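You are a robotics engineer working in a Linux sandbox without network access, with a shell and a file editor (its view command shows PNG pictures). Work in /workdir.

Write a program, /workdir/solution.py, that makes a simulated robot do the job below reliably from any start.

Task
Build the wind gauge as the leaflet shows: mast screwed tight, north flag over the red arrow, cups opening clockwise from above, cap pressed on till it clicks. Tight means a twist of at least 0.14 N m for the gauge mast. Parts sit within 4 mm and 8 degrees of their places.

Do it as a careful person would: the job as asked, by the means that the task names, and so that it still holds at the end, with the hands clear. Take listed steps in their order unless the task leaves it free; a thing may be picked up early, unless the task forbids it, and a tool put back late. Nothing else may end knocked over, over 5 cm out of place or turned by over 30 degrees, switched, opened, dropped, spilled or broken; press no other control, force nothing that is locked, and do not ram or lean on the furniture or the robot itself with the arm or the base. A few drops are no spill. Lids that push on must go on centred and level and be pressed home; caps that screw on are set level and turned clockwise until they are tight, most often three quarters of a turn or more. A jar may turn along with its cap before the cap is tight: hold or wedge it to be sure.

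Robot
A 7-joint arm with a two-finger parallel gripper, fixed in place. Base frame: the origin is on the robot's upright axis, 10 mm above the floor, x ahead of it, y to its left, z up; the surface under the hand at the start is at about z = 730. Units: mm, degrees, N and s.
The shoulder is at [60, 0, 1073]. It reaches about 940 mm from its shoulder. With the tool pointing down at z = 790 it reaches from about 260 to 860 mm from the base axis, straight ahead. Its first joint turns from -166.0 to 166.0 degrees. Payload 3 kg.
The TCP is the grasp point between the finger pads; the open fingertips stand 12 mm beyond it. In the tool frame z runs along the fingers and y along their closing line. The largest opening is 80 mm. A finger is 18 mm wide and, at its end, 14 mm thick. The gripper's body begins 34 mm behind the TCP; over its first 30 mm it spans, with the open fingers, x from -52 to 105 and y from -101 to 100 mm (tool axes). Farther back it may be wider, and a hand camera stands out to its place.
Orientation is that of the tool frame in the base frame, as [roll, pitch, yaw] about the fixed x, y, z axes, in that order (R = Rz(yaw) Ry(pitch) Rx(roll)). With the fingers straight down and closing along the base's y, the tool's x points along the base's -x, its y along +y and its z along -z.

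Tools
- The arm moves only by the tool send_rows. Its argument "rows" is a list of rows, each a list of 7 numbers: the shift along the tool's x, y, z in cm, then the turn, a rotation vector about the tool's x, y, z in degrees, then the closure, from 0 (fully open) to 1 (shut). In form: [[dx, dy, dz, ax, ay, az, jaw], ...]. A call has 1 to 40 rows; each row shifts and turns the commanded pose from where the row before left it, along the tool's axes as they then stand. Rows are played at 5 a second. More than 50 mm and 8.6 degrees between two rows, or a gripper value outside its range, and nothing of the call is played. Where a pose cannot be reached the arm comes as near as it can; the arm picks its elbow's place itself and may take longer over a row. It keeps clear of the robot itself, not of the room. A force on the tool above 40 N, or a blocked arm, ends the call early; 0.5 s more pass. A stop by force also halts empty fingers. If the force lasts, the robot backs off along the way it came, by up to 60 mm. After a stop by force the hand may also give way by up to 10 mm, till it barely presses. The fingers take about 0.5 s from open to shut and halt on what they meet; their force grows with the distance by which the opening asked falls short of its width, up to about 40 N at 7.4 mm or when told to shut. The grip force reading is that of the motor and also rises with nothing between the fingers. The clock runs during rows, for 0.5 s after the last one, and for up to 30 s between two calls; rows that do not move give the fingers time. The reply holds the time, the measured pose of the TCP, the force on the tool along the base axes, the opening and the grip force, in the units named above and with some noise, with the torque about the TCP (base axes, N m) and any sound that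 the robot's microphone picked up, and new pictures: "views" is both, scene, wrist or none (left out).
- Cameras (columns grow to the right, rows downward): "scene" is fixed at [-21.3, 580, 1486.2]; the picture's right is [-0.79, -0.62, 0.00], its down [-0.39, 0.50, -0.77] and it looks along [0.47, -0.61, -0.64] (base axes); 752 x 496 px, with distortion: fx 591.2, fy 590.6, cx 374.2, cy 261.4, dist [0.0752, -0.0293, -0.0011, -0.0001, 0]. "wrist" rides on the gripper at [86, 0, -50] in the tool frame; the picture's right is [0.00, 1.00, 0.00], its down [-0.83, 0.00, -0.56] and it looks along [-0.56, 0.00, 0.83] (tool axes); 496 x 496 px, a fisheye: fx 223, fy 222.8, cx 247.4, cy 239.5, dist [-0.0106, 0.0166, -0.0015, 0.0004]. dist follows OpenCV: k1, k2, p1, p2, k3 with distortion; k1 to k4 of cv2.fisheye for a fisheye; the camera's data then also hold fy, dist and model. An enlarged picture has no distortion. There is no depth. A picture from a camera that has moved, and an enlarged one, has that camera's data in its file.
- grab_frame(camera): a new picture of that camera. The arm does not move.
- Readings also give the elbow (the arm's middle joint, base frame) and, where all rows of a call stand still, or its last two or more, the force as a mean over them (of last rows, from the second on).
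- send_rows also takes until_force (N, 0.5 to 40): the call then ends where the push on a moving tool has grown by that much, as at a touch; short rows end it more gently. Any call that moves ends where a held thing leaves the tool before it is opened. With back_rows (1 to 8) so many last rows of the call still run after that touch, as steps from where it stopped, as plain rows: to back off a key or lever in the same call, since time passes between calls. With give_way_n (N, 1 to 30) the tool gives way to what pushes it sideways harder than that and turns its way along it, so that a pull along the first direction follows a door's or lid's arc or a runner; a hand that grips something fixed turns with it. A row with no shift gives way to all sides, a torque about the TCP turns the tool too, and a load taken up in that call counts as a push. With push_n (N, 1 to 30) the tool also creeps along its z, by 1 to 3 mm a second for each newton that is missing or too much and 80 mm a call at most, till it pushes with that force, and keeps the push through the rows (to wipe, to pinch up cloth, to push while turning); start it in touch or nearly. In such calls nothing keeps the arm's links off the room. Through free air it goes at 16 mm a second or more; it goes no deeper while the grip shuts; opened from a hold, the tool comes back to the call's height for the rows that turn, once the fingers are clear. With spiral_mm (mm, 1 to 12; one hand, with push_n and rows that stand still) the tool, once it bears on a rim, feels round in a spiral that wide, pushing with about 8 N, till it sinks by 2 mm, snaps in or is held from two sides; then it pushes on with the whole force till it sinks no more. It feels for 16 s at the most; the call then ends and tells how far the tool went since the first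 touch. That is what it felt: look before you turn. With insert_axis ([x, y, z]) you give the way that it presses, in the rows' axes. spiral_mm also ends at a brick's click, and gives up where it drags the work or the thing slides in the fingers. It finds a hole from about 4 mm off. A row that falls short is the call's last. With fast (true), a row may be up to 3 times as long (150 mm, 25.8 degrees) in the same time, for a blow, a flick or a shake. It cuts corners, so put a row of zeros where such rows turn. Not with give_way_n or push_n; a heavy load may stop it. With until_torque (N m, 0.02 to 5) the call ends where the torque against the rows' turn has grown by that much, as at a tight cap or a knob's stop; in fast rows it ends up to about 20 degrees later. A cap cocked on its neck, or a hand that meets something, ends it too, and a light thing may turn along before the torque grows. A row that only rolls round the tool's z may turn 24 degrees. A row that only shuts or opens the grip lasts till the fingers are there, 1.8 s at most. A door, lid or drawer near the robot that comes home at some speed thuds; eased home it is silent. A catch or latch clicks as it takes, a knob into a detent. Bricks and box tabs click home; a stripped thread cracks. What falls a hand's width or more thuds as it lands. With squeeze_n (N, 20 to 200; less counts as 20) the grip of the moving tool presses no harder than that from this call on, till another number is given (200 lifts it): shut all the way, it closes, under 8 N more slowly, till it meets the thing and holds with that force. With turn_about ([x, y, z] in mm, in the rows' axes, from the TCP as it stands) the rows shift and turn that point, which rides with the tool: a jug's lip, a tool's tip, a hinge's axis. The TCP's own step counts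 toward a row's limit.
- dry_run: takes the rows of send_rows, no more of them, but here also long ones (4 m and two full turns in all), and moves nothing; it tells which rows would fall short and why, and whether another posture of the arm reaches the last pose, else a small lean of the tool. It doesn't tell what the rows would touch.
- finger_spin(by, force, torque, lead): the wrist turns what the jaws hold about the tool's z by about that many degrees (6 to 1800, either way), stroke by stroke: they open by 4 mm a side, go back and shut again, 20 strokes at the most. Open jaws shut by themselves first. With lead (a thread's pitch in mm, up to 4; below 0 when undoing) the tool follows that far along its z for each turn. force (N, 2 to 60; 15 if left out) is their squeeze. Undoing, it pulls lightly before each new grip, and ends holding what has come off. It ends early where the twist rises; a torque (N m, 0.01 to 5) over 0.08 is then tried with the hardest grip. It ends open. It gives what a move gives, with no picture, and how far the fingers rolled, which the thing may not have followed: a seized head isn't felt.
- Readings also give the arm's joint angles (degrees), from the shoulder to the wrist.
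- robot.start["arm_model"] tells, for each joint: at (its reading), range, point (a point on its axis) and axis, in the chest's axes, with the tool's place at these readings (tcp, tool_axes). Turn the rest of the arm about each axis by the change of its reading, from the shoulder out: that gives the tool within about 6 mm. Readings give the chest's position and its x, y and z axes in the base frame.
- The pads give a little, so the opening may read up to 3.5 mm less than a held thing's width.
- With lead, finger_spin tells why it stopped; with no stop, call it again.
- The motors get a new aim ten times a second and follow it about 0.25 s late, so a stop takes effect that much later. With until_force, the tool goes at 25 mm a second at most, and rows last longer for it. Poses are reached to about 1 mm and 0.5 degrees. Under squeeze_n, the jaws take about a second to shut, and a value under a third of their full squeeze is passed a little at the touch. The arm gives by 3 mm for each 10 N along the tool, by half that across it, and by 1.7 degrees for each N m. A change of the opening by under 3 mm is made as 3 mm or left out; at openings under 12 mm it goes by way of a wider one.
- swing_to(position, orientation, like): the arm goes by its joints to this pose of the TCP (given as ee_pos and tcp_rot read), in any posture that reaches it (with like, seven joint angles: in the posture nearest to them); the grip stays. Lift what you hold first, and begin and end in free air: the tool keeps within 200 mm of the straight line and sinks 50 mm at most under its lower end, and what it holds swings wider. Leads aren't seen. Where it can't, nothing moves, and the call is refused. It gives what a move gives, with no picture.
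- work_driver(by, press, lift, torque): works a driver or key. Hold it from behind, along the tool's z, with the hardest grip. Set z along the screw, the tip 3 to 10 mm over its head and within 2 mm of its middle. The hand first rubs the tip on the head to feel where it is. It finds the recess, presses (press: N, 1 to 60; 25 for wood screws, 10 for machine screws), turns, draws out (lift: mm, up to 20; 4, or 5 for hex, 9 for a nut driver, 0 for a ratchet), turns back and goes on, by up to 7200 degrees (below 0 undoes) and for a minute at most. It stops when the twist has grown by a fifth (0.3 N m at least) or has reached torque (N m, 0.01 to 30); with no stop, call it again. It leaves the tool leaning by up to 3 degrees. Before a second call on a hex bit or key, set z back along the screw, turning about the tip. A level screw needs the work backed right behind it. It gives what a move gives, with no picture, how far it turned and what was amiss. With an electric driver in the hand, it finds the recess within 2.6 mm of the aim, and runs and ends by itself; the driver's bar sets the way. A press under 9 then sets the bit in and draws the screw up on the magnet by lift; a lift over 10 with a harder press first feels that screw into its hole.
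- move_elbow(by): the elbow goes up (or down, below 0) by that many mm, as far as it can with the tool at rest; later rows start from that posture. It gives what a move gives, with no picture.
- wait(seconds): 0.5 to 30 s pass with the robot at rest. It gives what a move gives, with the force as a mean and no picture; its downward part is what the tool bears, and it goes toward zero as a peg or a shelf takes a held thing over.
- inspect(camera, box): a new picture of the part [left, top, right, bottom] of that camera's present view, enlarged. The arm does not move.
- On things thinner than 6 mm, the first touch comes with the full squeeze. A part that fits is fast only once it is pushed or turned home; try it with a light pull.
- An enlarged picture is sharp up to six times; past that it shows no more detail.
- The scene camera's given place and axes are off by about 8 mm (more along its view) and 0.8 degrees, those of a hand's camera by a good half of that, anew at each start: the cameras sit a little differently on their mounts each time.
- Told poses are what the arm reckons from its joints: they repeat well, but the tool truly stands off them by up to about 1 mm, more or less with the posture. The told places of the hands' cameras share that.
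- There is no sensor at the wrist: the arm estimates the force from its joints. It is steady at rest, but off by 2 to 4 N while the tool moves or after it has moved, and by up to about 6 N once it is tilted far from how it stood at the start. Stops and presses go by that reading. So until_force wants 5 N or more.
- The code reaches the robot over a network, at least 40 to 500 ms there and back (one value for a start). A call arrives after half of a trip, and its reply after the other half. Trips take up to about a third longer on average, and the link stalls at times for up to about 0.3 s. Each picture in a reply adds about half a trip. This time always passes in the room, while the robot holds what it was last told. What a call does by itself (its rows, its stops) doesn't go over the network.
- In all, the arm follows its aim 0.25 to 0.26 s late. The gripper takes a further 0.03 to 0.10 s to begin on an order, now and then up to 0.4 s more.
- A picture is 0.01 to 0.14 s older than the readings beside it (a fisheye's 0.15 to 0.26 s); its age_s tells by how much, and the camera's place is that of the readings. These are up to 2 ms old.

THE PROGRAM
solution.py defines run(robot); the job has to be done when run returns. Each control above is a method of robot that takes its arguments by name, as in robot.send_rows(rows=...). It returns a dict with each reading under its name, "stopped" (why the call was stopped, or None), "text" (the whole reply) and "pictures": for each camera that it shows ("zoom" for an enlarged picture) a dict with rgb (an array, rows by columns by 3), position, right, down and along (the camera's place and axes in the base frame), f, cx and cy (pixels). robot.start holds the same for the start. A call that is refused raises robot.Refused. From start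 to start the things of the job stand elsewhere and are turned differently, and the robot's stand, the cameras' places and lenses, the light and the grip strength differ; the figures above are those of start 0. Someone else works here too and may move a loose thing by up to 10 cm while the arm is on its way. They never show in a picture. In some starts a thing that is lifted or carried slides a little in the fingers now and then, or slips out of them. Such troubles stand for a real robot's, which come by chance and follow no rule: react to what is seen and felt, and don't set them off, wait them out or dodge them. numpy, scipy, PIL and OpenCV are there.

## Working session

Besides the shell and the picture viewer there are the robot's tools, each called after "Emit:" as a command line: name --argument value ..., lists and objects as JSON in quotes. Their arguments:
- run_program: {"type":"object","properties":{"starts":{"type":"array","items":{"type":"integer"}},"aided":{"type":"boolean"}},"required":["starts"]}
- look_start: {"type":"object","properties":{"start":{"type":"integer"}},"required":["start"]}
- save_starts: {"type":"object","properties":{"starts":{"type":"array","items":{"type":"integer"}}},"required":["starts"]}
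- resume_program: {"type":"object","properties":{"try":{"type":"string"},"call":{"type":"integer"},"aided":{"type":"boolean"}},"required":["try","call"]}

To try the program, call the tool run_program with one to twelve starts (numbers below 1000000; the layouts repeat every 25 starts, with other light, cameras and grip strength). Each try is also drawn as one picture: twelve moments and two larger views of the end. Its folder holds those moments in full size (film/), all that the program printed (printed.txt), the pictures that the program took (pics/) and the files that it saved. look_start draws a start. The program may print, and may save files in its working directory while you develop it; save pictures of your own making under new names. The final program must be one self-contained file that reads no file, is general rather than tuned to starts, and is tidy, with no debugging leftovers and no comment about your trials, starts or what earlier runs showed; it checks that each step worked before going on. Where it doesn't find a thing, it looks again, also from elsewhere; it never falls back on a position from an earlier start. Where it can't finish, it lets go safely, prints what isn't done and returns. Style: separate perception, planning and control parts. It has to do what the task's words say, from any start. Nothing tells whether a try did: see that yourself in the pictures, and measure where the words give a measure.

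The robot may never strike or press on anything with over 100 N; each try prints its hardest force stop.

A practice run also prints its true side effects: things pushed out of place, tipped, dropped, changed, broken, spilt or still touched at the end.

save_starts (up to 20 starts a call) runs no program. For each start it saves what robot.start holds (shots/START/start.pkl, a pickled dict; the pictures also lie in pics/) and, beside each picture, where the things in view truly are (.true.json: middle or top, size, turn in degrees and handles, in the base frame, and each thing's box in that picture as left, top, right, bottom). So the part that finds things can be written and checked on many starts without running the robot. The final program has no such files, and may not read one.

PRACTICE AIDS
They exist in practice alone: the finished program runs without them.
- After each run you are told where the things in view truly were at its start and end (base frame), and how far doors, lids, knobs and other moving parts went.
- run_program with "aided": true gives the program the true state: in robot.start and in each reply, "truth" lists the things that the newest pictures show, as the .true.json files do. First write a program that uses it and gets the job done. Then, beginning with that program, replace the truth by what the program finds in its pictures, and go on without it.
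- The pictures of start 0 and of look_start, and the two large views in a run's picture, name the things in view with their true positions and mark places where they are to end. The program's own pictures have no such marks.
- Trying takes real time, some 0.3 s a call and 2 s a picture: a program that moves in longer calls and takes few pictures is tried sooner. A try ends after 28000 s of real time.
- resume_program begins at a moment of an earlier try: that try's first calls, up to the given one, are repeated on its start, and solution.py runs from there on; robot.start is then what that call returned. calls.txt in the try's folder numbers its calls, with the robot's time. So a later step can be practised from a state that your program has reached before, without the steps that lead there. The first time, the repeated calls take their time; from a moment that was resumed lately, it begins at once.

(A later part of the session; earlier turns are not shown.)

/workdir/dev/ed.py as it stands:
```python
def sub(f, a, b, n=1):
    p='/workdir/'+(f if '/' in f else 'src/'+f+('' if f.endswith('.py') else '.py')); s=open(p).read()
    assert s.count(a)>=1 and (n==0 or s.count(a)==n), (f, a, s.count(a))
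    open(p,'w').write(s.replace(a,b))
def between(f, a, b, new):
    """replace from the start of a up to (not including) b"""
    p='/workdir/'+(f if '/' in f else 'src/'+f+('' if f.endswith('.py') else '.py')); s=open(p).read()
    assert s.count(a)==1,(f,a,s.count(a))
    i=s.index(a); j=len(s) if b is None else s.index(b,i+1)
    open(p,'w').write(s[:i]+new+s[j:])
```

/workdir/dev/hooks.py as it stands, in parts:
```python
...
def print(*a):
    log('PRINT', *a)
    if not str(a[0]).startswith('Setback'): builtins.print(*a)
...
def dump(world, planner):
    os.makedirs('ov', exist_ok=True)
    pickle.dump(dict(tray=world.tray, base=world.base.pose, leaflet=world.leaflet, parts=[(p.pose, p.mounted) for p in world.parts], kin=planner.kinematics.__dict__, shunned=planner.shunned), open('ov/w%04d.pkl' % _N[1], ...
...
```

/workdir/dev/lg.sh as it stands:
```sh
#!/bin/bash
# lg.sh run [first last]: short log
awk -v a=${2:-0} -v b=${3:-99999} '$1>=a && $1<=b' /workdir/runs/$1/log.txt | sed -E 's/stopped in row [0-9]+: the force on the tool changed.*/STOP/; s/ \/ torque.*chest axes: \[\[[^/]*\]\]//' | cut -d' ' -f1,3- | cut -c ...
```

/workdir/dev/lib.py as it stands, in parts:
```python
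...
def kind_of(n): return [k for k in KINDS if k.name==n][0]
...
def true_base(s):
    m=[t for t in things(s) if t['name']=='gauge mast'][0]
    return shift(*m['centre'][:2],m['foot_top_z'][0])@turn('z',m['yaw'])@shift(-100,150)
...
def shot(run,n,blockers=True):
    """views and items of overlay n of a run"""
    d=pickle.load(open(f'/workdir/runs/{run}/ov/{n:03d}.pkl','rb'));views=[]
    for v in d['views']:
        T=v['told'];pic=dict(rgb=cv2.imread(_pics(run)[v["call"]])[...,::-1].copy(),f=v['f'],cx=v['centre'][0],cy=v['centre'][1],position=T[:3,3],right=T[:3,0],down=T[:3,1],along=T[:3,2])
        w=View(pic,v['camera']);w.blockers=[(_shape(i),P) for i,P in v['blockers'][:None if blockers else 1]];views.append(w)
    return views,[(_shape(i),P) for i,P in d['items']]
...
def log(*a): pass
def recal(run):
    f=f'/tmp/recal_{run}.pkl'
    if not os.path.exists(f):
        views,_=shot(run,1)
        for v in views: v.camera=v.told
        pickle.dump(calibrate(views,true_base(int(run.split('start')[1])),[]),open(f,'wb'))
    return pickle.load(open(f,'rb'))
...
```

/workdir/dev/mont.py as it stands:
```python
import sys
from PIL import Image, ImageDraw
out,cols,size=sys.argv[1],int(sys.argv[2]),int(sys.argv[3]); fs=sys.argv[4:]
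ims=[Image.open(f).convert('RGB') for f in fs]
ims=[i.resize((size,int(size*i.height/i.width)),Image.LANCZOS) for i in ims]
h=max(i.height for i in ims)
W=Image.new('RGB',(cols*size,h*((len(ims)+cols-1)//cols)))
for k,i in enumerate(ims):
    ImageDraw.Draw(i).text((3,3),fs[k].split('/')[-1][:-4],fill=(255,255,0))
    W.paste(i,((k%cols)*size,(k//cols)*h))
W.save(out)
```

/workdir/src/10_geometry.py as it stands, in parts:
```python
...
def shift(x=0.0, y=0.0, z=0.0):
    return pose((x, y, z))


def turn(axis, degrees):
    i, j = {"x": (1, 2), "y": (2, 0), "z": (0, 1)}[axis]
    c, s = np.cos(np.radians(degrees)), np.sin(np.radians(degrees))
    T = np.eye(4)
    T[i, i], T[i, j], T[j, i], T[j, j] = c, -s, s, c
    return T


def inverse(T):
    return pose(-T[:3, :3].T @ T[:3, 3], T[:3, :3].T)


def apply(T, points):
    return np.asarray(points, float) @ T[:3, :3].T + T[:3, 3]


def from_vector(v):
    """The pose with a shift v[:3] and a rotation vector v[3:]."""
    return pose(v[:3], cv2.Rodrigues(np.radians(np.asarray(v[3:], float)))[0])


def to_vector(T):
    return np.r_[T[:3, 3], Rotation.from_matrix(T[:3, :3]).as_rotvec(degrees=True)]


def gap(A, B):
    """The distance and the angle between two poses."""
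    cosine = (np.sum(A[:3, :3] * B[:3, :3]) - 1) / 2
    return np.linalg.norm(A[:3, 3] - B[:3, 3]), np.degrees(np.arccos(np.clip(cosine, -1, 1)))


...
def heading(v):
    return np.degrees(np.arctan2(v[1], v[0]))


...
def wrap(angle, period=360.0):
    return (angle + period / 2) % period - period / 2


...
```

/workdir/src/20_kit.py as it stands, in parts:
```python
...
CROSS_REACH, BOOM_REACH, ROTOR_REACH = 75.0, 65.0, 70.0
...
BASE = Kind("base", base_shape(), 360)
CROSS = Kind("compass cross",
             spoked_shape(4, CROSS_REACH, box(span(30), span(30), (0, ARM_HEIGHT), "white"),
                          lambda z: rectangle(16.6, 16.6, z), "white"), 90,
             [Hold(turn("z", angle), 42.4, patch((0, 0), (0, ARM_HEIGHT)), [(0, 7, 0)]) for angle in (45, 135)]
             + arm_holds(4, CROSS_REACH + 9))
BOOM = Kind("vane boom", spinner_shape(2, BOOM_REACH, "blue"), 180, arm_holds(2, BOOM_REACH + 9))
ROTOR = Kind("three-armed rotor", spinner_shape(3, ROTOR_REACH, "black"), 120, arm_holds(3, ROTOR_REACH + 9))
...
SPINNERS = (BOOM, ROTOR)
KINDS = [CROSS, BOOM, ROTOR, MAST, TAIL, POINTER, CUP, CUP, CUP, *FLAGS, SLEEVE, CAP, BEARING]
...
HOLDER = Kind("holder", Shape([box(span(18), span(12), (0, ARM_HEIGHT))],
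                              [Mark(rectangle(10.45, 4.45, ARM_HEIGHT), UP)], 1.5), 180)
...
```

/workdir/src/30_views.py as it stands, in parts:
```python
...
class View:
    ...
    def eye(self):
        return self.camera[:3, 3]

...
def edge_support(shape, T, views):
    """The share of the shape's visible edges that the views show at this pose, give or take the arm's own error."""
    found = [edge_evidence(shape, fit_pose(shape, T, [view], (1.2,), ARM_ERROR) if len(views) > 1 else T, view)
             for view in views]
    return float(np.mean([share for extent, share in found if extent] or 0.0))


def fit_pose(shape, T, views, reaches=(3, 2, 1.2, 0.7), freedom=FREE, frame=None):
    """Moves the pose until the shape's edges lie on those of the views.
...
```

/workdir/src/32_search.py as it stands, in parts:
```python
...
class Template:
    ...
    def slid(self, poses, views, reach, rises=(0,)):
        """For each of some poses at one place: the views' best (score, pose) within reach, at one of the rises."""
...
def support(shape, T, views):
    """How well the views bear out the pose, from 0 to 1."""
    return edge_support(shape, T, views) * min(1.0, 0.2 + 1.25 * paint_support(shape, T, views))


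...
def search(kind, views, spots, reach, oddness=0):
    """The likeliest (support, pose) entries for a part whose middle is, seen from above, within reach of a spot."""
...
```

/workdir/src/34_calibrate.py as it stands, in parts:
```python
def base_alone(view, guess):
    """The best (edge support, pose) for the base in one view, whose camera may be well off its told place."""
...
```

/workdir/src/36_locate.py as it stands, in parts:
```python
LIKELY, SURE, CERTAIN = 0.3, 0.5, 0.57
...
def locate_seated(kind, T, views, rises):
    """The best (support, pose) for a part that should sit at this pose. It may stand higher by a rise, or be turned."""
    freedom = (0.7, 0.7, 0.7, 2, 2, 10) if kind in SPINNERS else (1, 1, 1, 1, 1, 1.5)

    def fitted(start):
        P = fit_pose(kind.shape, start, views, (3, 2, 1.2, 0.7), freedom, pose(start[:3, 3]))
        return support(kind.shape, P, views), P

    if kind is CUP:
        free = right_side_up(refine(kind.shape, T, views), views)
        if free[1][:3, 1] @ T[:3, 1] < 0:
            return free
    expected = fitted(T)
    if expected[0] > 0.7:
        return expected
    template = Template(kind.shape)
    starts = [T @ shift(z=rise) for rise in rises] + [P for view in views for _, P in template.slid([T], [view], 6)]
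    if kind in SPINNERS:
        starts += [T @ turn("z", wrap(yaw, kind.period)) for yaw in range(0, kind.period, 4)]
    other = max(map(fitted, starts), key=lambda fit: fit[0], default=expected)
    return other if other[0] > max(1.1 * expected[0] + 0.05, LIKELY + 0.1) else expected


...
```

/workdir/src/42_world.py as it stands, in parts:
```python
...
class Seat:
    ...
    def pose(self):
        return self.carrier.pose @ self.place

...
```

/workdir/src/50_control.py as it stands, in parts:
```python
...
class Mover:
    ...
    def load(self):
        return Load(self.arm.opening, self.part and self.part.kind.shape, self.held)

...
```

View /workdir/pics/a.png

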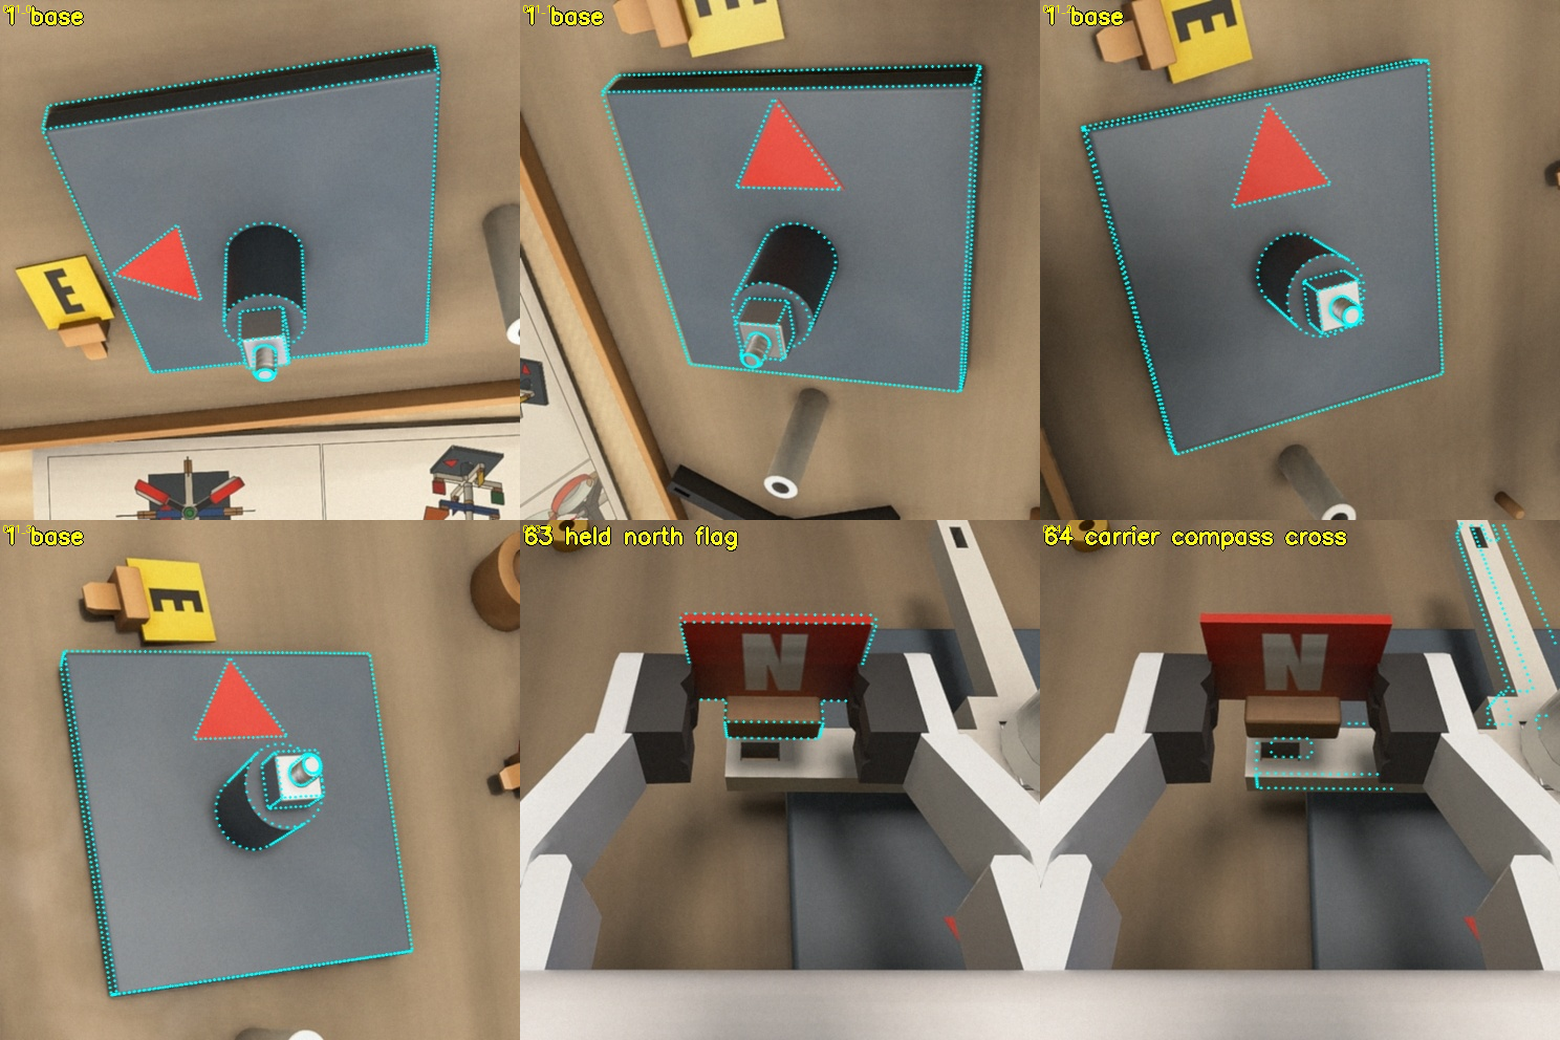

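```bash
cd /workdir && cat dev/carrtest.py dev/meastest.py; sed -n '/^def fit_pose/,$p' src/30_views.py; sed -n '/def slid/,/^def /p' src/32_search.py | head -30
```

```text
exec(open('/workdir/dev/lib.py').read())
import re
for run in sys.argv[1:]:
    out=[]
    for l in open(f'/workdir/runs/{run}/log.txt'):
        m=re.search(r'#(\d+) carrier (.*) (\d\.\d\d) \[(.*)\]',l)
        if not m: continue
        views,items=shot(run,int(m.group(1)));kind=[k for k in KINDS+[BASE,HOLDER] if k.name==m.group(2)][0]
        d=np.array(m.group(4).split(),float);T0=items[0][1]@inverse(from_vector(d))
        freedom = (0.5, 0.5, 0.2, 1, 1, 3) if kind in SPINNERS else (0.6, 0.6, 0.2, 0.01, 0.01, 0.3)
        T=fit_pose(kind.shape,T0,views,(2.5,1.5,.8,.5),freedom,pose(T0[:3,3]))
        n=to_vector(inverse(T0)@T)
        out.append('%s %s %.2f>%.2f %s>%s'%(m.group(1),kind.name[-5:],support(kind.shape,items[0][1],views),support(kind.shape,T,views),d[[0,1,5]].round(1),n[[0,1,5]].round(1)))
    print(run,re.sub(' +',' ','; '.join(out)))
exec(open('/workdir/dev/lib.py').read())
import re
from multiprocessing import Pool
def vec(s): return np.array(s.split('[')[1].split(']')[0].split(),float)
def f(run):
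    out=[];E=recal(run)[0];final=False
    for l in open(f'runs/{run}/log.txt'):
        if 'MOUNTED mast cap' in l: final=True
        if 'FINAL mast cap' in l: break
        if ' #' in l and ' measure ' in l:
            n=int(l.split('#')[1].split()[0]);V,items=shot(run,n)
            for v in V: v.camera=v.told@E
            kind=[q for q in KINDS+[BASE,HOLDER] if q.shape is items[0][0]][0];T=items[0][1]@inverse(from_vector(vec(l)))
            if kind in (BASE,HOLDER): T=upright(T);T[2,3]=recal(run)[1][2,3];sc,P=locate_standing(kind,T,V)
            else: sc,P=locate_seated(kind,T,V,(-3,3,6,9))
            out.append((kind.name+('F' if final else ''),run[-2:],n,sc,to_vector(inverse(T)@P),vec(l)))
    return out
R=sum(Pool(2).map(f,sys.argv[1:],1),[])
for name in sorted({r[0] for r in R}):
    Q=sorted([r for r in R if r[0]==name],key=lambda r:r[3]);s=np.array([r[3] for r in Q])
    print('%-19s'%name,len(Q),'med %.2f'%np.median(s),'low',' '.join('%s#%d:%.2f'%r[1:4] for r in Q[:3]),'rms',np.sqrt(np.mean([r[4]**2 for r in Q],0)).round(1)[:5],'max',np.abs([r[4] for r in Q]).max(0).round(1)[:3])
def fit_pose(shape, T, views, reaches=(3, 2, 1.2, 0.7), freedom=FREE, frame=None):
    """Moves the pose until the shape's edges lie on those of the views.

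    freedom tells how far the pose may be off along and about the axes of frame,
    which by default are the base's axes through the shape's middle. The errors
    of a view's edges go together, so each view counts the same however many it has.
    """
    frame = pose(apply(T, shape.middle)) if frame is None else frame
    start = inverse(frame) @ T
    prior = np.diag(1 / np.square(freedom, dtype=float))
    change = np.zeros(6)
    for reach in reaches:
        matches = [m for m in (match_edges(shape, T, view, reach) for view in views) if len(m.index)]
        for narrowing in (0.7, 0.45, 0.3):
            normal, gradient = prior.copy(), prior @ change
            for match in matches:
                misses = match.misses(T)
                slopes = _slopes(match, T, frame, change[:3])
                width = max(0.7, narrowing * reach * match.scale)
                trust = VIEW_TRUST / (len(misses) + 30) / match.scale ** 2
                weights = trust * match.weights / (1 + (misses / width) ** 2) ** 2
                normal += slopes.T @ (slopes * weights[:, None])
                gradient += slopes.T @ (weights * misses)
            change -= np.linalg.solve(normal + np.eye(6) * 2e-3, gradient)
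            T = frame @ from_vector(change) @ start
    return T


def _slopes(match, T, frame, pivot):
    """How each miss grows with shifts along and turns about the frame's axes."""
    view, points = match.view, apply(T, match.points)
    local = view.local(points)
    depth = local[:, 2:]
    slope = np.c_[match.normals, -np.sum(match.normals * local[:, :2] / depth, axis=1)] * view.f / depth
    slope = slope @ view.camera[:3, :3].T @ frame[:3, :3]
    return np.c_[slope, np.radians(np.cross(apply(inverse(frame), points) - pivot, slope))]
    def slid(self, poses, views, reach, rises=(0,)):
        """For each of some poses at one place: the views' best (score, pose) within reach, at one of the rises."""
        middle = apply(poses[0], self.shape.middle)
        across = np.linspace(-reach, reach, 2 * round(reach / GRID) + 1)
        shifts = np.stack(np.meshgrid(across, across, rises), axis=-1).reshape(-1, 3)
        lookups = []
        for view in views:
            clues, offsets = view.clues(middle), view.project(middle + shifts) - view.project(middle)
            steps = clues.steps(np.abs(offsets).max())
            x, y = np.clip(np.round(offsets / clues.step).astype(int) + steps, 0, 2 * steps).T
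            lookups.append((view, steps, y * (2 * steps + 1) + x))
        preference = (1 - np.abs(shifts[:, 2]) / 250) / len(views)
        for T in poses:
            scores = preference * sum(self.scores(T, view, steps).ravel()[index] for view, steps, index in lookups)
            yield scores.max(), shift(*shifts[scores.argmax()]) @ T


def paint_support(shape, T, views):
```

```bash
cd /workdir && cat > dev/carrtest.py <<'EOF'
# carrtest.py variants.py RUNS : error of the first sighting of a carrier against where the part went in
exec(open('/workdir/dev/lib.py').read())
import re
from multiprocessing import Pool
exec(open(sys.argv[1]).read())
def cases(run):
    io=open(f'/workdir/runs/{run}/io.txt').read().split('\n');g=lambda c,k:np.array(re.search(k+r': \[(.*?)\]',io[c-1]).group(1).split(','),float)
    first=None;n=0
    for l in open(f'/workdir/runs/{run}/log.txt'):
        w=l.split()
        if w[2]=='PLAN': first=None;n=0
        m=re.search(r'#(\d+) carrier (.*) (\d\.\d\d) \[(.*)\]',l)
        if m and first is None: first=m
        h=re.search(r'#(\d+) held',l)
        if h: held=int(h[1])
        if w[2]=='enter': enter=int(w[0]);n+=1
        if w[2]=='home' and first:
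            d=pickle.load(open(f'/workdir/runs/{run}/ov/{held:03d}.pkl','rb'));H=inverse(d['views'][0]['blockers'][0][1])@d['items'][0][1]
            tool=pose(g(enter,'ee_pos'),Rotation.from_euler('xyz',g(enter,'tcp_rot'),degrees=True).as_matrix())
            yield run,int(first[1]),first[2],np.array(first[4].split(),float),apply(tool@H,(0,0,kind_of(d['items'][0][0]).shape.low[2])),n
            first=None
def miss(kind,T,tip):
    p=apply(inverse(T),tip)
    r,step={CROSS:(CROSS_REACH,90),BOOM:(BOOM_REACH,180),ROTOR:(ROTOR_REACH,120)}.get(kind,(0,360))
    return (apply(turn('z',-step*round(heading(p)/step)),p)-(r,0,0))[:2]
def f(c):
    run,n,name,d,tip,probes=c
    views,items=shot(run,n);kind=[k for k in KINDS+[BASE,HOLDER] if k.name==name][0];T0=items[0][1]@inverse(from_vector(d))
    out=[(0,miss(kind,T0,tip),0)]
    for v in VARIANTS:
        t=time.time();s,T=v(kind,T0,views);out.append((s,miss(kind,T,tip),time.time()-t))
    return run,n,name,probes,out
C=[c for r in sys.argv[2:] for run in sorted(os.listdir('/workdir/runs')) if run.startswith(r) for c in cases(run) if re.search(os.environ.get('K','.'),c[2])]
R=Pool(2).map(f,C,4);pickle.dump(R,open('/tmp/carr.pkl','wb'))
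for name in sorted({r[2] for r in R}):
    Q=[r for r in R if r[2]==name];print('%-18s'%name,len(Q),'multi',sum(r[3]>1 for r in Q),end=' ')
    for k in range(len(VARIANTS)+1):
        e=np.array([np.linalg.norm(r[4][k][1]) for r in Q]);s=np.array([r[4][k][0] for r in Q])
        print('| s%.2f rms%.2f >1.5:%d >2.5:%d t%.1f'%(np.median(s),np.sqrt(np.mean(e**2)),(e>1.5).sum(),(e>2.5).sum(),np.mean([r[4][k][2] for r in Q])),end=' ')
    print()
for r in R:
    e=[np.linalg.norm(o[1]) for o in r[4][1:]]
    if max(e)>2.2: print(r[0][1:3]+r[0][9:].rjust(4),r[1],r[2][-5:],r[3],' '.join('%.2f(%.1f %.1f)'%(o[0],*o[1]) for o in r[4]))
EOF
cat > /tmp/v.py <<'EOF'
def v2(kind, T, views):
    freedom = (0.5, 0.5, 0.2, 1, 1, 3) if kind in SPINNERS else (0.6, 0.6, 0.2, 0.01, 0.01, 0.3)
    def fitted(yaw=0, tilt=(0, 0), offset=(0,0,0)):
        tipping = from_vector((0, 0, 0, *tilt, 0))
        P = fit_pose(kind.shape, shift(*offset) @ T @ turn("z", yaw) @ tipping, views, (2.5, 1.5, 0.8, 0.5), freedom, pose(T[:3, 3]))
        return support(kind.shape, P, views), P @ inverse(tipping)
    expected = fitted()
    if expected[0] > SURE: return expected
    if kind in SPINNERS:
        fits = [fitted(wrap(yaw, kind.period)) for yaw in range(0, kind.period, 3)]
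        fits += [fitted(yaw, tilt) for yaw in range(-9, 10, 3) for tilt in itertools.product((-3, 0, 3), repeat=2)]
    else:
        fits = [fitted(offset=o) for o in itertools.product((-3,-1.5,0,1.5,3),(-3,-1.5,0,1.5,3),(-2,0,2))]
    other = max(fits, key=lambda fit: fit[0]-0.02*gap(fit[1],T)[0])
    return other if other[0] > expected[0] + 0.08 else expected
def gated(v): 
    def g(kind,T,views):
        s,P=v(kind,T,views);return s,(P if s>LIKELY else T)
    return g
VARIANTS=[gated(locate_carrier),gated(v2)]
EOF
time K='cross|holder|mast|base' python3 dev/carrtest.py /tmp/v.py 030 028
```

```text
base               49 multi 4 | s0.00 rms0.73 >1.5:1 >2.5:0 t0.0 | s0.69 rms0.59 >1.5:0 >2.5:0 t0.1 | s0.69 rms0.81 >1.5:1 >2.5:1 t0.1 
compass cross      136 multi 6 | s0.00 rms0.72 >1.5:5 >2.5:3 t0.0 | s0.85 rms0.65 >1.5:4 >2.5:3 t0.1 | s0.85 rms0.97 >1.5:10 >2.5:7 t0.2 
gauge mast         114 multi 5 | s0.00 rms0.66 >1.5:2 >2.5:1 t0.0 | s0.72 rms0.56 >1.5:1 >2.5:1 t0.1 | s0.74 rms0.50 >1.5:0 >2.5:0 t0.1 
holder             33 multi 2 | s0.00 rms0.83 >1.5:2 >2.5:1 t0.0 | s0.82 rms0.64 >1.5:2 >2.5:0 t0.1 | s0.82 rms1.19 >1.5:4 >2.5:2 t0.1 
30 123 40 cross 4 0.00(2.4 0.8) 0.17(2.4 0.8) 0.71(-1.5 0.3)
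30 123 64 cross 9 0.00(3.4 -0.1) 0.07(3.4 -0.1) 0.73(-0.7 -0.8)
30 123 88 cross 1 0.00(0.4 0.3) 0.29(0.4 0.3) 0.69(3.4 1.3)
30 123 104 cross 6 0.00(2.8 -0.9) 0.23(2.8 -0.9) 0.74(-1.3 -1.1)
30 124 46 base 1 0.00(-0.6 -0.8) 0.48(-0.6 -0.8) 0.60(-2.6 -3.0)
30 124 87 cross 3 0.00(0.1 -0.9) 0.48(0.0 -0.9) 0.81(-0.7 -4.2)
30 124 99 cross 1 0.00(0.0 0.3) 0.27(0.0 0.3) 0.59(-1.2 3.4)
28  75 72 cross 1 0.00(-0.5 -0.2) 0.23(-0.5 -0.2) 0.75(-0.7 -2.5)
28  81 172 older 1 0.00(-0.4 0.0) 0.00(-0.4 0.0) 0.68(-1.5 -3.6)
28  85 52 cross 1 0.00(-0.2 -0.1) 0.27(-0.2 -0.1) 0.41(-0.5 4.2)
28  89 86 cross 1 0.00(0.7 -0.1) 0.44(0.7 -0.1) 0.62(-0.2 3.1)
28  92 58 older 1 0.00(-0.2 -0.2) 0.34(-0.1 -0.2) 0.47(0.0 4.0)
28  92 133 cross 1 0.00(0.5 0.0) 0.29(0.5 0.0) 0.41(-0.4 3.3)
28  92 276  mast 11 0.00(-1.3 -3.3) 0.15(-1.3 -3.3) 0.77(-0.4 -0.1)
real	0m38.876s
user	1m12.281s
sys	0m3.252s
```

```bash
cd /workdir && cat > /tmp/v.py <<'EOF'
def make(fz,fr,strip,keepz,gain=0.08):
  def v2(kind, T, views):
    freedom = (0.5, 0.5, 0.2, 1, 1, 3) if kind in SPINNERS else (0.6, 0.6, 0.2, 0.01, 0.01, 0.3)
    def fitted(start,freedom=freedom):
        P = fit_pose(kind.shape, start, views, (2.5, 1.5, 0.8, 0.5), freedom, pose(T[:3, 3]))
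        return support(kind.shape, P, views), P
    expected = fitted(T,(0.6,0.6,fz,0.01,0.01,0.3))
    if expected[0] > SURE: return expected
    A=views[0].camera[:3,:3]
    fits = [fitted(shift(*A[:,:2]@o)@T,(fr,fr,fr,.01,.01,.3)) for o in itertools.product((-3,-1.5,0,1.5,3),repeat=2)]
    s,P = max(fits, key=lambda fit: fit[0]-0.02*gap(fit[1],T)[0])
    d=(P-T)[:3,3]
    if strip: P=shift(*-A[:,2]*(d@A[:,2]))@P
    return (s,P) if s > max(expected[0] + gain,0.5) else expected
  return v2
def gated(v): 
    def g(kind,T,views):
        s,P=v(kind,T,views);return s,(P if s>LIKELY else T)
    return g
VARIANTS=[gated(locate_carrier),gated(make(.2,.3,0,0)),gated(make(.2,.6,1,0)),gated(make(.6,.6,1,0))]
EOF
time K='cross|holder|mast|base' python3 dev/carrtest.py /tmp/v.py 030 028 | sed 's/ t[0-9.]* / /g'
```

```text
base               49 multi 4 | s0.00 rms0.73 >1.5:1 >2.5:0 | s0.69 rms0.59 >1.5:0 >2.5:0 | s0.69 rms0.57 >1.5:0 >2.5:0 | s0.69 rms0.61 >1.5:1 >2.5:0 | s0.70 rms0.57 >1.5:0 >2.5:0 
compass cross      136 multi 6 | s0.00 rms0.72 >1.5:5 >2.5:3 | s0.85 rms0.65 >1.5:4 >2.5:3 | s0.85 rms0.68 >1.5:5 >2.5:3 | s0.86 rms0.67 >1.5:4 >2.5:2 | s0.86 rms0.65 >1.5:4 >2.5:2 
gauge mast         114 multi 5 | s0.00 rms0.66 >1.5:2 >2.5:1 | s0.72 rms0.56 >1.5:1 >2.5:1 | s0.73 rms0.61 >1.5:3 >2.5:1 | s0.74 rms0.54 >1.5:2 >2.5:0 | s0.74 rms0.54 >1.5:2 >2.5:0 
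holder             33 multi 2 | s0.00 rms0.83 >1.5:2 >2.5:1 | s0.82 rms0.64 >1.5:2 >2.5:0 | s0.82 rms0.87 >1.5:3 >2.5:1 | s0.82 rms0.82 >1.5:3 >2.5:1 | s0.84 rms0.85 >1.5:3 >2.5:1 
30 123 40 cross 4 0.00(2.4 0.8) 0.17(2.4 0.8) 0.17(2.4 0.8) 0.53(-1.3 -0.3) 0.53(-1.3 -0.3)
30 123 64 cross 9 0.00(3.4 -0.1) 0.07(3.4 -0.1) 0.07(3.4 -0.1) 0.07(3.4 -0.1) 0.07(3.4 -0.1)
30 123 104 cross 6 0.00(2.8 -0.9) 0.23(2.8 -0.9) 0.23(2.8 -0.9) 0.52(-0.8 -3.2) 0.52(-0.8 -3.2)
28  77 118  mast 1 0.00(-0.1 0.1) 0.00(-0.1 0.1) 0.82(-0.1 1.5) 0.97(-1.3 2.0) 0.97(-1.3 2.0)
28  81 172 older 1 0.00(-0.4 0.0) 0.00(-0.4 0.0) 0.54(-2.3 -2.5) 0.58(0.5 -3.0) 0.58(0.5 -3.0)
28  92 242 older 3 0.00(-0.9 -2.6) 0.79(-0.2 -2.2) 0.79(-0.2 -2.2) 0.79(-0.2 -2.2) 0.82(-0.2 -2.4)
28  92 276  mast 11 0.00(-1.3 -3.3) 0.15(-1.3 -3.3) 0.15(-1.3 -3.3) 0.75(-0.3 -0.1) 0.75(-0.3 -0.1)
real	0m44.168s
user	1m23.799s
sys	0m2.712s
```

```bash
cd /workdir && dev/lg.sh 030_start123 520 625 | cut -c1-110; cd runs/030_start123/ov; python3 /workdir/dev/mont.py /workdir/pics/a.png 4 400 081_0.jpg 081_1.jpg 084_0.jpg 084_1.jpg 088_0.jpg 089_0.jpg 090_0.jpg 092_0.jpg; sed -n '/^def edge_support/,/^def fit_pose/p' /workdir/src/30_views.py; grep -n 'ARM_ERROR =\|^LIKELY\|VIEW_TRUST =' /workdir/src/*.py
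```

```text
522 #81 measure compass cross 0.49 [-0.1 -0.6 -0.2 -0 0.1 -0.1]
528 #82 measure north flag 0.74 [-1.5 0.6 -3.5 -0.2 -0.5 -0.2]
534 #83 measure north flag 0.87 [0.7 1 -2.5 -0.4 0.1 -0]
534 PLAN north flag -> compass cross h1 c0.8 -5>-4 tcp[0.3 -0 33]
540 #84 measure compass cross 0.62 [1.4 0.6 -3.5 -0.1 0.1 -0]
545 #85 hover north flag 0.47 [0.2 -2.5 -0 0.1 -0 0.3]
548 shut 1.60 1.60 [-0.6 -0.7 -0.8 0.1 0 -0.2]
551 #86 held north flag 0.51 [0.6 0.1 2 0.4 18.7 -1.1] 1.60
557 #87 held north flag 0.43 [0.1 -0.1 0.1 0 0 0.2] 1.60
557 #88 carrier compass cross 0.27 [-0.1 -0.4 0 -0 -0 -0.1]
559 align [0.1 -0.2 3.6] 0.46 [0.4 -0.9 1.4]
560 enter [0.5 -0.1 -6.9] [0 -3.5 2.3] STOP
561 down [0.6 -0.1 6] [1.9 -0.5 4.9] None
562 down [0.8 -0.1 5.5] [-0.3 -1.9 12.3] None
563 down [1.3 0.3 5.5] [-1.8 -0.9 16.1] None
564 down [1.7 0.2 5.1] [-2.1 -1.5 21.5] None
565 down [2.2 0.2 4.9] [-1.9 -1.9 23] None
566 home [5.5 -1.8 3] [-0.5 -3.1 3.4] STOP
567 home [6.6 -1.9 2.7] [0.4 -3.2 2.7] STOP
568 home [6.4 -1.9 2.1] [0.6 -2.9 14.8] None
578 #89 measure compass cross 0.73 [-0.4 0.3 2.2 -0.3 -0.6 2.3]
584 #90 measure north flag 0.03 [0.4 -0.4 -0.1 0.1 0.1 0.1]
590 #91 measure north flag 0.04 [-0 0.2 0.4 -0.3 -0.1 0.1]
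596 #92 examine north flag 0.30
599 stock north flag 0.77 [674 184 749 97 -27 -23]
599 #93 stock
605 #94 examine north flag 0.81
605 PLAN north flag -> park h3 c10.4 +0>+0 tcp[0 3 -11]
610 #95 hover north flag 0.57 [-0.7 0.2 1.3 -0 -0 0]
613 shut 18.80 10.00 [-0.2 0.4 0.1 -0 0.1 -0.3]
614 PRINT Setback: the jaws missed the north flag.
621 #96 examine north flag 0.84
621 PLAN north flag -> park h0 c10.8 +15>+14 tcp[0 10.9 27.3]
def edge_support(shape, T, views):
    """The share of the shape's visible edges that the views show at this pose, give or take the arm's own error."""
    found = [edge_evidence(shape, fit_pose(shape, T, [view], (1.2,), ARM_ERROR) if len(views) > 1 else T, view)
             for view in views]
    return float(np.mean([share for extent, share in found if extent] or 0.0))


def fit_pose(shape, T, views, reaches=(3, 2, 1.2, 0.7), freedom=FREE, frame=None):
/workdir/src/30_views.py:170:ARM_ERROR = (0.6, 0.6, 0.6, 0.01, 0.01, 0.01)
/workdir/src/30_views.py:171:VIEW_TRUST = 100.0
/workdir/src/36_locate.py:3:LIKELY, SURE, CERTAIN = 0.3, 0.5, 0.57
```

View /workdir/pics/a.png

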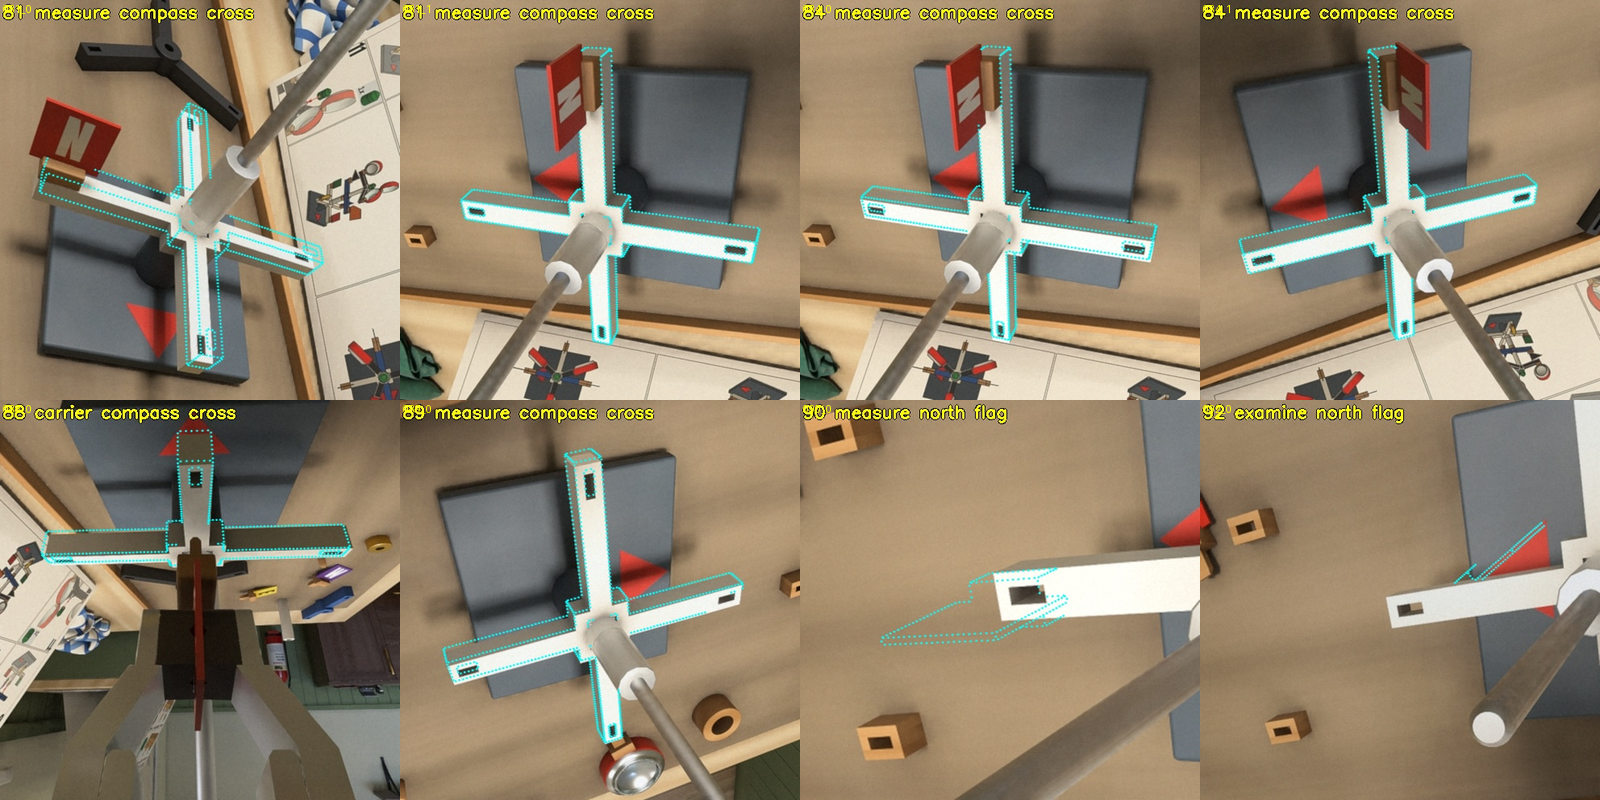

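```bash
cd /workdir && cat > dev/biastest.py <<'EOF'
# residual aim error of the wrist camera at viewing distance, from all views of the mounted cross
exec(open('/workdir/dev/lib.py').read())
import re
from multiprocessing import Pool
def f(run):
    A=[];b=[];go=False;T0=None
    for l in open(f'runs/{run}/log.txt'):
        if 'MOUNTED gauge mast True' in l: go=True
        if 'PLAN brass bearing -> gauge' in l: break
        m=re.search(r'#(\d+) measure compass cross',l)
        if m and go:
            V,items=shot(run,int(m[1]));T=items[0][1];T0=T if T0 is None else T0
            for v in V:
                R=v.camera[:3,:3]
                fits=[fit_pose(CROSS.shape,shift(*R[:,:2]@o)@T,[v],(2.5,1.5,1,.7),(2,2,2,.01,.01,1)) for o in itertools.product((-3,0,3),repeat=2)]
                s,P=max(((edge_support(CROSS.shape,P,[v]),P) for P in fits),key=lambda x:x[0])
                if s>.7: A.append(np.c_[R[:,:2].T,np.eye(2)]);b.append(R[:,:2].T@(P-T0)[:3,3])
    A=np.concatenate(A);b=np.concatenate(b);x=np.linalg.lstsq(A,b,rcond=None)[0];x0=np.linalg.lstsq(A[:,:3],b,rcond=None)[0]
    cal=pickle.load(open(f'runs/{run}/ov/001.pkl','rb'))['views'];h=np.array([heading(v['told'][:3,0]) for v in cal])
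    return '%s n%d bias %s rms %.2f>%.2f  heads %s R%.2f'%(run,len(b)//2,x[3:].round(1),np.std(b-A[:,:3]@x0),np.std(b-A@x),h.round().astype(int),abs(np.exp(1j*np.radians(h)).mean()))
print('\n'.join(Pool(2).map(f,[run for r in sys.argv[1:] for run in sorted(os.listdir('runs')) if run.startswith(r)],1)))
EOF
time python3 dev/biastest.py 028 030
```

```text
multiprocessing.pool.RemoteTraceback: 
"""
Traceback (most recent call last):
  File "/workdir/dev/biastest.py", line 18, in f
    A=np.concatenate(A);b=np.concatenate(b);x=np.linalg.lstsq(A,b,rcond=None)[0];x0=np.linalg.lstsq(A[:,:3],b,rcond=None)[0]
ValueError: need at least one array to concatenate
"""

The above exception was the direct cause of the following exception:

Traceback (most recent call last):
  File "/workdir/dev/biastest.py", line 21, in <module>
    print('\n'.join(Pool(2).map(f,[run for r in sys.argv[1:] for run in sorted(os.listdir('runs')) if run.startswith(r)],1)))
                    ~~~~~~~~~~~^^^^^^^^^^^^^^^^^^^^^^^^^^^^^^^^^^^^^^^^^^^^^^^^^^^^^^^^^^^^^^^^^^^^^^^^^^^^^^^^^^^^^^^^^^^^
ValueError: need at least one array to concatenate

real	0m56.455s
user	1m49.794s
sys	0m0.409s
```

```bash
cd /workdir && sed -i 's/^    A=np.concatenate(A)/    if not A: return run\n&/' dev/biastest.py && python3 dev/biastest.py 028 030 | sed 's/  */ /g'
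```

```text
028_start72 n20 bias [-0.2 0. ] rms 0.19>0.14 heads [ 123 -146 -57 -57 -146] R0.45
028_start75 n24 bias [-0.2 0.2] rms 0.21>0.15 heads [ 129 -141 -141 -141 129] R0.72
028_start77 n28 bias [-0.2 -0.1] rms 0.14>0.13 heads [ 141 -129 -39 -39 -129] R0.45
028_start81 n24 bias [-0.2 0.3] rms 0.22>0.10 heads [ 135 -135 -45 -45 -135] R0.45
028_start82
028_start85 n20 bias [-0. 0.3] rms 0.16>0.11 heads [ 131 -140 -139 -139 131] R0.72
028_start87 n24 bias [-0.2 0.3] rms 0.25>0.13 heads [ 137 -133 -42 -43 -133] R0.45
028_start89 n26 bias [-0.2 0.5] rms 0.32>0.15 heads [ 133 -137 -137 -137 133] R0.72
028_start92 n34 bias [-0.3 0. ] rms 0.21>0.15 heads [ 136 -134 -43 -43 -134] R0.45
028_start94 n16 bias [-0.1 0.1] rms 0.16>0.12 heads [ 140 -130 -130 -130 140] R0.72
028_start96 n20 bias [-0.1 0. ] rms 0.13>0.12 heads [ 135 -136 -136 -135 134] R0.72
028_start99 n20 bias [-0. -0.1] rms 0.16>0.16 heads [ 130 -140 -140 -140 130] R0.72
030_start100 n24 bias [-0.1 0.4] rms 0.22>0.15 heads [ 130 -140 -140 -140 130] R0.72
030_start102 n30 bias [-0. -0.] rms 0.12>0.12 heads [ 141 -129 -39 -39 -129] R0.45
030_start103 n24 bias [0.2 0.2] rms 0.16>0.13 heads [ 139 -131 -41 -41 -131] R0.45
030_start107 n24 bias [-0.2 -0.2] rms 0.18>0.16 heads [ 126 -144 -54 -54 -144] R0.45
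030_start113 n28 bias [-0.1 0.3] rms 0.20>0.13 heads [ 141 -129 -129 -129 141] R0.72
030_start114 n24 bias [-0.4 0.2] rms 0.30>0.14 heads [ 132 -137 -137 -137 133] R0.72
030_start117 n38 bias [-0. 0.] rms 0.29>0.29 heads [ 136 -134 -44 -44 -134] R0.45
030_start119 n16 bias [-0.1 0. ] rms 0.12>0.11 heads [ 139 -131 -131 -131 139] R0.72
030_start120 n28 bias [-0.1 0.2] rms 0.18>0.13 heads [ 133 -137 -47 -47 -137] R0.45
030_start122 n20 bias [-0.1 -0. ] rms 0.34>0.34 heads [ 123 -147 -57 -57 -147] R0.45
030_start123 n38 bias [-0.7 1.6] rms 1.23>0.79 heads [ 126 -144 -144 -144 126] R0.72
030_start124 n20 bias [0.1 0.5] rms 0.23>0.17 heads [ 129 -141 -141 -141 129] R0.72
```

```bash
cd /workdir && dev/lg.sh 030_start123 0 32 | grep -v stock; dev/lg.sh 030_start124 0 30 | grep -v stock;  grep -h ' calibrate ' runs/0{28,30}_*/log.txt | sed 's/.*\] \[/[/' | tr '\n' ' '; cat > /tmp/t.py <<'EOF'
exec(open('dev/lib.py').read())
for run in ['030_start123']:
    V,it=shot(run,1);B=it[0][1]
    for v in V:
        s,T=base_alone(v,B);print(round(s,2),v.camera[:3,:3].T@(T-B)[:3,3],to_vector(inverse(v.camera)@T@inverse(B)@v.camera)[3:],v.camera[:3,2])
    print(to_vector(recal(run)[0]),to_vector(inverse(V[0].told)@V[0].camera),B[:3,3],true_base(123)[:3,3])
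EOF
echo; python3 /tmp/t.py
```

```text
25 calibrate [82.8 78.8 74.4 74.7 76.4] [1.5 1.2 1.3 1.3 1.9]
25 pads 0.70 [-1.4 -1.4 -0.1]
25 pads 0.63 [-1.4 -1.3 0.4]
25 pads 0.66 [-1.4 -1.9 -0.2]
25 pads 0.58 [-1.3 -1.3 -0.1]
25 pads 0.74 [-1.4 -1.5 -0]
25 #1 base [-2 0.1 4.1 0.1 -0.2 0.1]
28 #2 leaflet
25 calibrate [81 73.9 71.8 73.2 79.9] [0.6 1.1 0.7 1 0.9]
25 pads 0.71 [-0.3 -0.3 -0.8]
25 pads 0.64 [-0.1 -0.6 -1.1]
25 pads 0.66 [0.1 -0.4 -0.8]
25 pads 0.55 [0.2 -0.5 -1.3]
25 pads 0.72 [-0.3 -0.7 -0.9]
25 #1 base [0.2 -5.6 -2.9 0.4 -0.1 -0.1]
28 #2 leaflet
[0.7 0.4 0.7 1.5 0.6] [0.7 0.9 0.5 0.7 0.6] [0.8 0.6 0.6 1 1.1] [0.7 0.7 0.4 1 0.6] [0.5 0.6 0.7 0.8 0.6] [0.5 0.8 0.6 1.1 0.9] [0.6 0.7 1.6 2.3 0.8] [0.7 0.6 0.4 1.3 0.8] [0.5 0.6 0.8 0.9 0.9] [0.8 0.7 1 0.9 1.3] [0.5 0.5 1.4 0.7 0.6] [0.6 0.7 1.4 0.9 1] [0.5 1.1 0.9 0.7 0.6] [0.5 0.9 0.5 1.1 0.6] [0.4 0.5 0.6 0.8 0.3] [0.5 0.4 1.1 1.4 0.9] [0.6 0.8 0.7 1.5 0.8] [0.7 0.8 0.5 1 1] [0.6 0.6 0.7 1.4 1.8] [1.2 0.7 0.5 0.9 1] [0.9 0.3 0.6 1 1.1] [0.9 0.7 0.4 0.8 0.9] [1.5 1.2 1.3 1.3 1.9] [0.6 1.1 0.7 1 0.9] 
0.83 [ 0.5   0.56 -1.22] [-0.15 -0.11 -0.11] [ 0.7   0.5  -0.51]
0.79 [ 1.33 -0.28 -0.15] [ 0.15 -0.1  -0.03] [-0.32  0.75 -0.57]
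0.74 [ 0.02 -0.84  1.46] [ 0.24 -0.1   0.01] [-0.53  0.24 -0.81]
0.75 [-0.13 -0.08  1.54] [ 0.42 -0.08  0.08] [-0.26 -0.22 -0.94]
0.76 [-0.34  1.28 -1.1 ] [-0.12 -0.18 -0.1 ] [ 0.71 -0.2  -0.68]
[-3.63 -1.4   4.12 -0.01 -0.04  0.09] [-2.01  0.12  4.12  0.08 -0.2   0.09] [561.72 358.87 739.44] [561.44 357.13 748.  ]
```

```bash
cd /workdir && cat > dev/meastest.py <<'EOF'
# meastest.py regex RUNS : locate_seated now against the logged result
exec(open('/workdir/dev/lib.py').read())
import re
from multiprocessing import Pool
def f(run):
    out=[]
    for l in open(f'runs/{run}/log.txt'):
        m=re.search(r'#(\d+) measure (.*) (\d\.\d\d) \[(.*)\]',l)
        if m and re.search(sys.argv[1],m[2]):
            V,items=shot(run,int(m[1]));kind=kind_of(m[2]);T=items[0][1]@inverse(from_vector(np.array(m[4].split(),float)))
            t=time.time();sc,P=locate_seated(kind,T,V,(-3,3,6,9))
            out.append((run[4:],m[1],kind.name,float(m[3]),sc,to_vector(inverse(items[0][1])@P),time.time()-t))
    return out
R=sum(Pool(2).map(f,[run for r in sys.argv[2:] for run in sorted(os.listdir('runs')) if run.startswith(r)],1),[])
print(len(R),'max t',max(r[6] for r in R),'low',sum(r[3]<.6 for r in R),sum(r[4]<.6 for r in R))
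for r in R:
    if abs(r[3]-r[4])>.06 or np.abs(r[5]).max()>1.2: print(*r[:4],'%.2f'%r[4],r[5].round(1))
EOF
cat > /tmp/e.py <<'EOF'
exec(open('dev/ed.py').read())
sub('36_locate','''    starts = [T @ shift(z=rise) for rise in rises] + [P for view in views for _, P in template.slid([T], [view], 6)]
    if kind in SPINNERS:
        starts += [T @ turn("z", wrap(yaw, kind.period)) for yaw in range(0, kind.period, 4)]
''','''    starts = [T @ shift(z=rise) for rise in rises] + [P for view in views for _, P in template.slid([T], [view], 6)]
    if kind in SPINNERS and views:
        turned = [T @ turn("z", wrap(yaw, kind.period)) for yaw in range(0, kind.period, 2)]
        guesses = sorted(template.slid(turned, views, 6, (-2, 0, 2)), key=lambda guess: -guess[0])
        starts += turned[::2] + [P for _, P in guesses[:5]]
''')
EOF
python3 /tmp/e.py; time python3 dev/meastest.py 'boom|rotor' 028 030
```

```text
344 max t 3.235689640045166 low 2 2
real	0m57.946s
user	1m31.711s
sys	0m3.987s
```

```bash
cd /workdir && cp old/src_030/36_locate.py src/ && cat > /tmp/t.py <<'EOF'
exec(open('/workdir/dev/lib.py').read())
import re
run='030_start123';T0=None;go=False;seen=set();D=[]
io=open(f'runs/{run}/io.txt').read().split('\n')
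for l in open(f'runs/{run}/log.txt'):
    if 'MOUNTED gauge mast True' in l: go=True
    m=re.search(r'#(\d+) measure compass cross',l)
    if m and go:
        V,items=shot(run,int(m[1]));T=items[0][1];T0=T if T0 is None else T0
        d=pickle.load(open(f'runs/{run}/ov/{int(m[1]):03d}.pkl','rb'))
        for v,w in zip(V,d['views']):
            R=v.camera[:3,:3]
            fits=[fit_pose(CROSS.shape,shift(*R[:,:2]@o)@T,[v],(2.5,1.5,1,.7,.7),(4,4,4,.01,.01,1)) for o in itertools.product((-3,0,3),repeat=2)]
            s,P=max(((edge_support(CROSS.shape,P,[v]),P) for P in fits),key=lambda x:x[0])
            key=(round(heading(R[:,0])/10),round(heading(R[:,2])/10),round(R[2,2],1))
            if key not in seen: print(m[1],'%.2f'%s,key,R.T@(P-T0)[:3,3],re.search(r'joint angles: (\[.*?\])',io[w['call']-2])[1])
            seen.add(key)
EOF
python3 /tmp/t.py
```

```text
36 0.90 (13, -1, np.float64(-0.7)) [-0.29 -0.2   0.68] [58.5, 27.3, -4.1, 93.5, -28.1, 75.6, 31.0]
36 0.92 (-5, -13, np.float64(-0.7)) [-0.23 -0.3   1.34] [46.5, 37.7, 0.6, 72.3, -17.6, 85.0, -163.1]
47 0.87 (4, 8, np.float64(-0.8)) [-5.16  2.86  1.8 ] [-7.7, 35.2, 10.7, 102.9, 54.3, 79.0, 9.9]
47 0.90 (13, 2, np.float64(-0.7)) [ 0.28 -0.49  0.28] [51.4, 6.8, -3.2, 122.7, -29.0, 47.9, 29.7]
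84 0.89 (13, 5, np.float64(-0.7)) [-2.69 -1.56  0.37] [19.9, 6.3, 4.1, 123.3, 29.2, 47.5, -29.5]
100 0.92 (-5, -10, np.float64(-0.7)) [-1.09  0.86  0.91] [56.1, 24.9, -1.7, 97.9, -33.2, 68.8, -146.9]
115 0.89 (4, 8, np.float64(-0.9)) [-4.5   2.27  2.63] [-2.1, 26.6, 9.4, 107.4, 50.6, 72.1, 23.4]
117 0.91 (-14, 11, np.float64(-0.7)) [ 1.99 -0.55  0.48] [22.6, 0.0, 6.2, 135.7, 27.3, 28.5, -121.0]
125 0.93 (-5, -12, np.float64(-0.7)) [-0.5   0.06  1.23] [47.5, 37.8, -0.4, 72.1, -17.0, 85.0, -163.6]
144 0.91 (-14, -1, np.float64(-0.8)) [0.31 1.92 0.26] [80.9, 35.1, -11.9, 103.6, -53.8, 78.8, -9.6]
144 0.86 (13, 8, np.float64(-0.7)) [-3.53 -2.29  0.95] [12.4, 26.9, 5.6, 93.8, 27.6, 75.3, -29.9]
158 0.89 (13, -1, np.float64(-0.6)) [ 0.59 -0.25  0.41] [66.4, 30.6, -5.9, 95.8, -38.0, 76.9, 41.3]
288 0.72 (13, 2, np.float64(-0.5)) [ 1.54 -0.31 -0.64] [61.5, 4.6, -8.7, 131.9, -50.9, 43.0, 50.2]
288 0.79 (-14, 8, np.float64(-0.7)) [1.23 1.6  1.07] [31.1, -6.0, -0.2, 153.4, -25.5, 0.3, -68.3]
```

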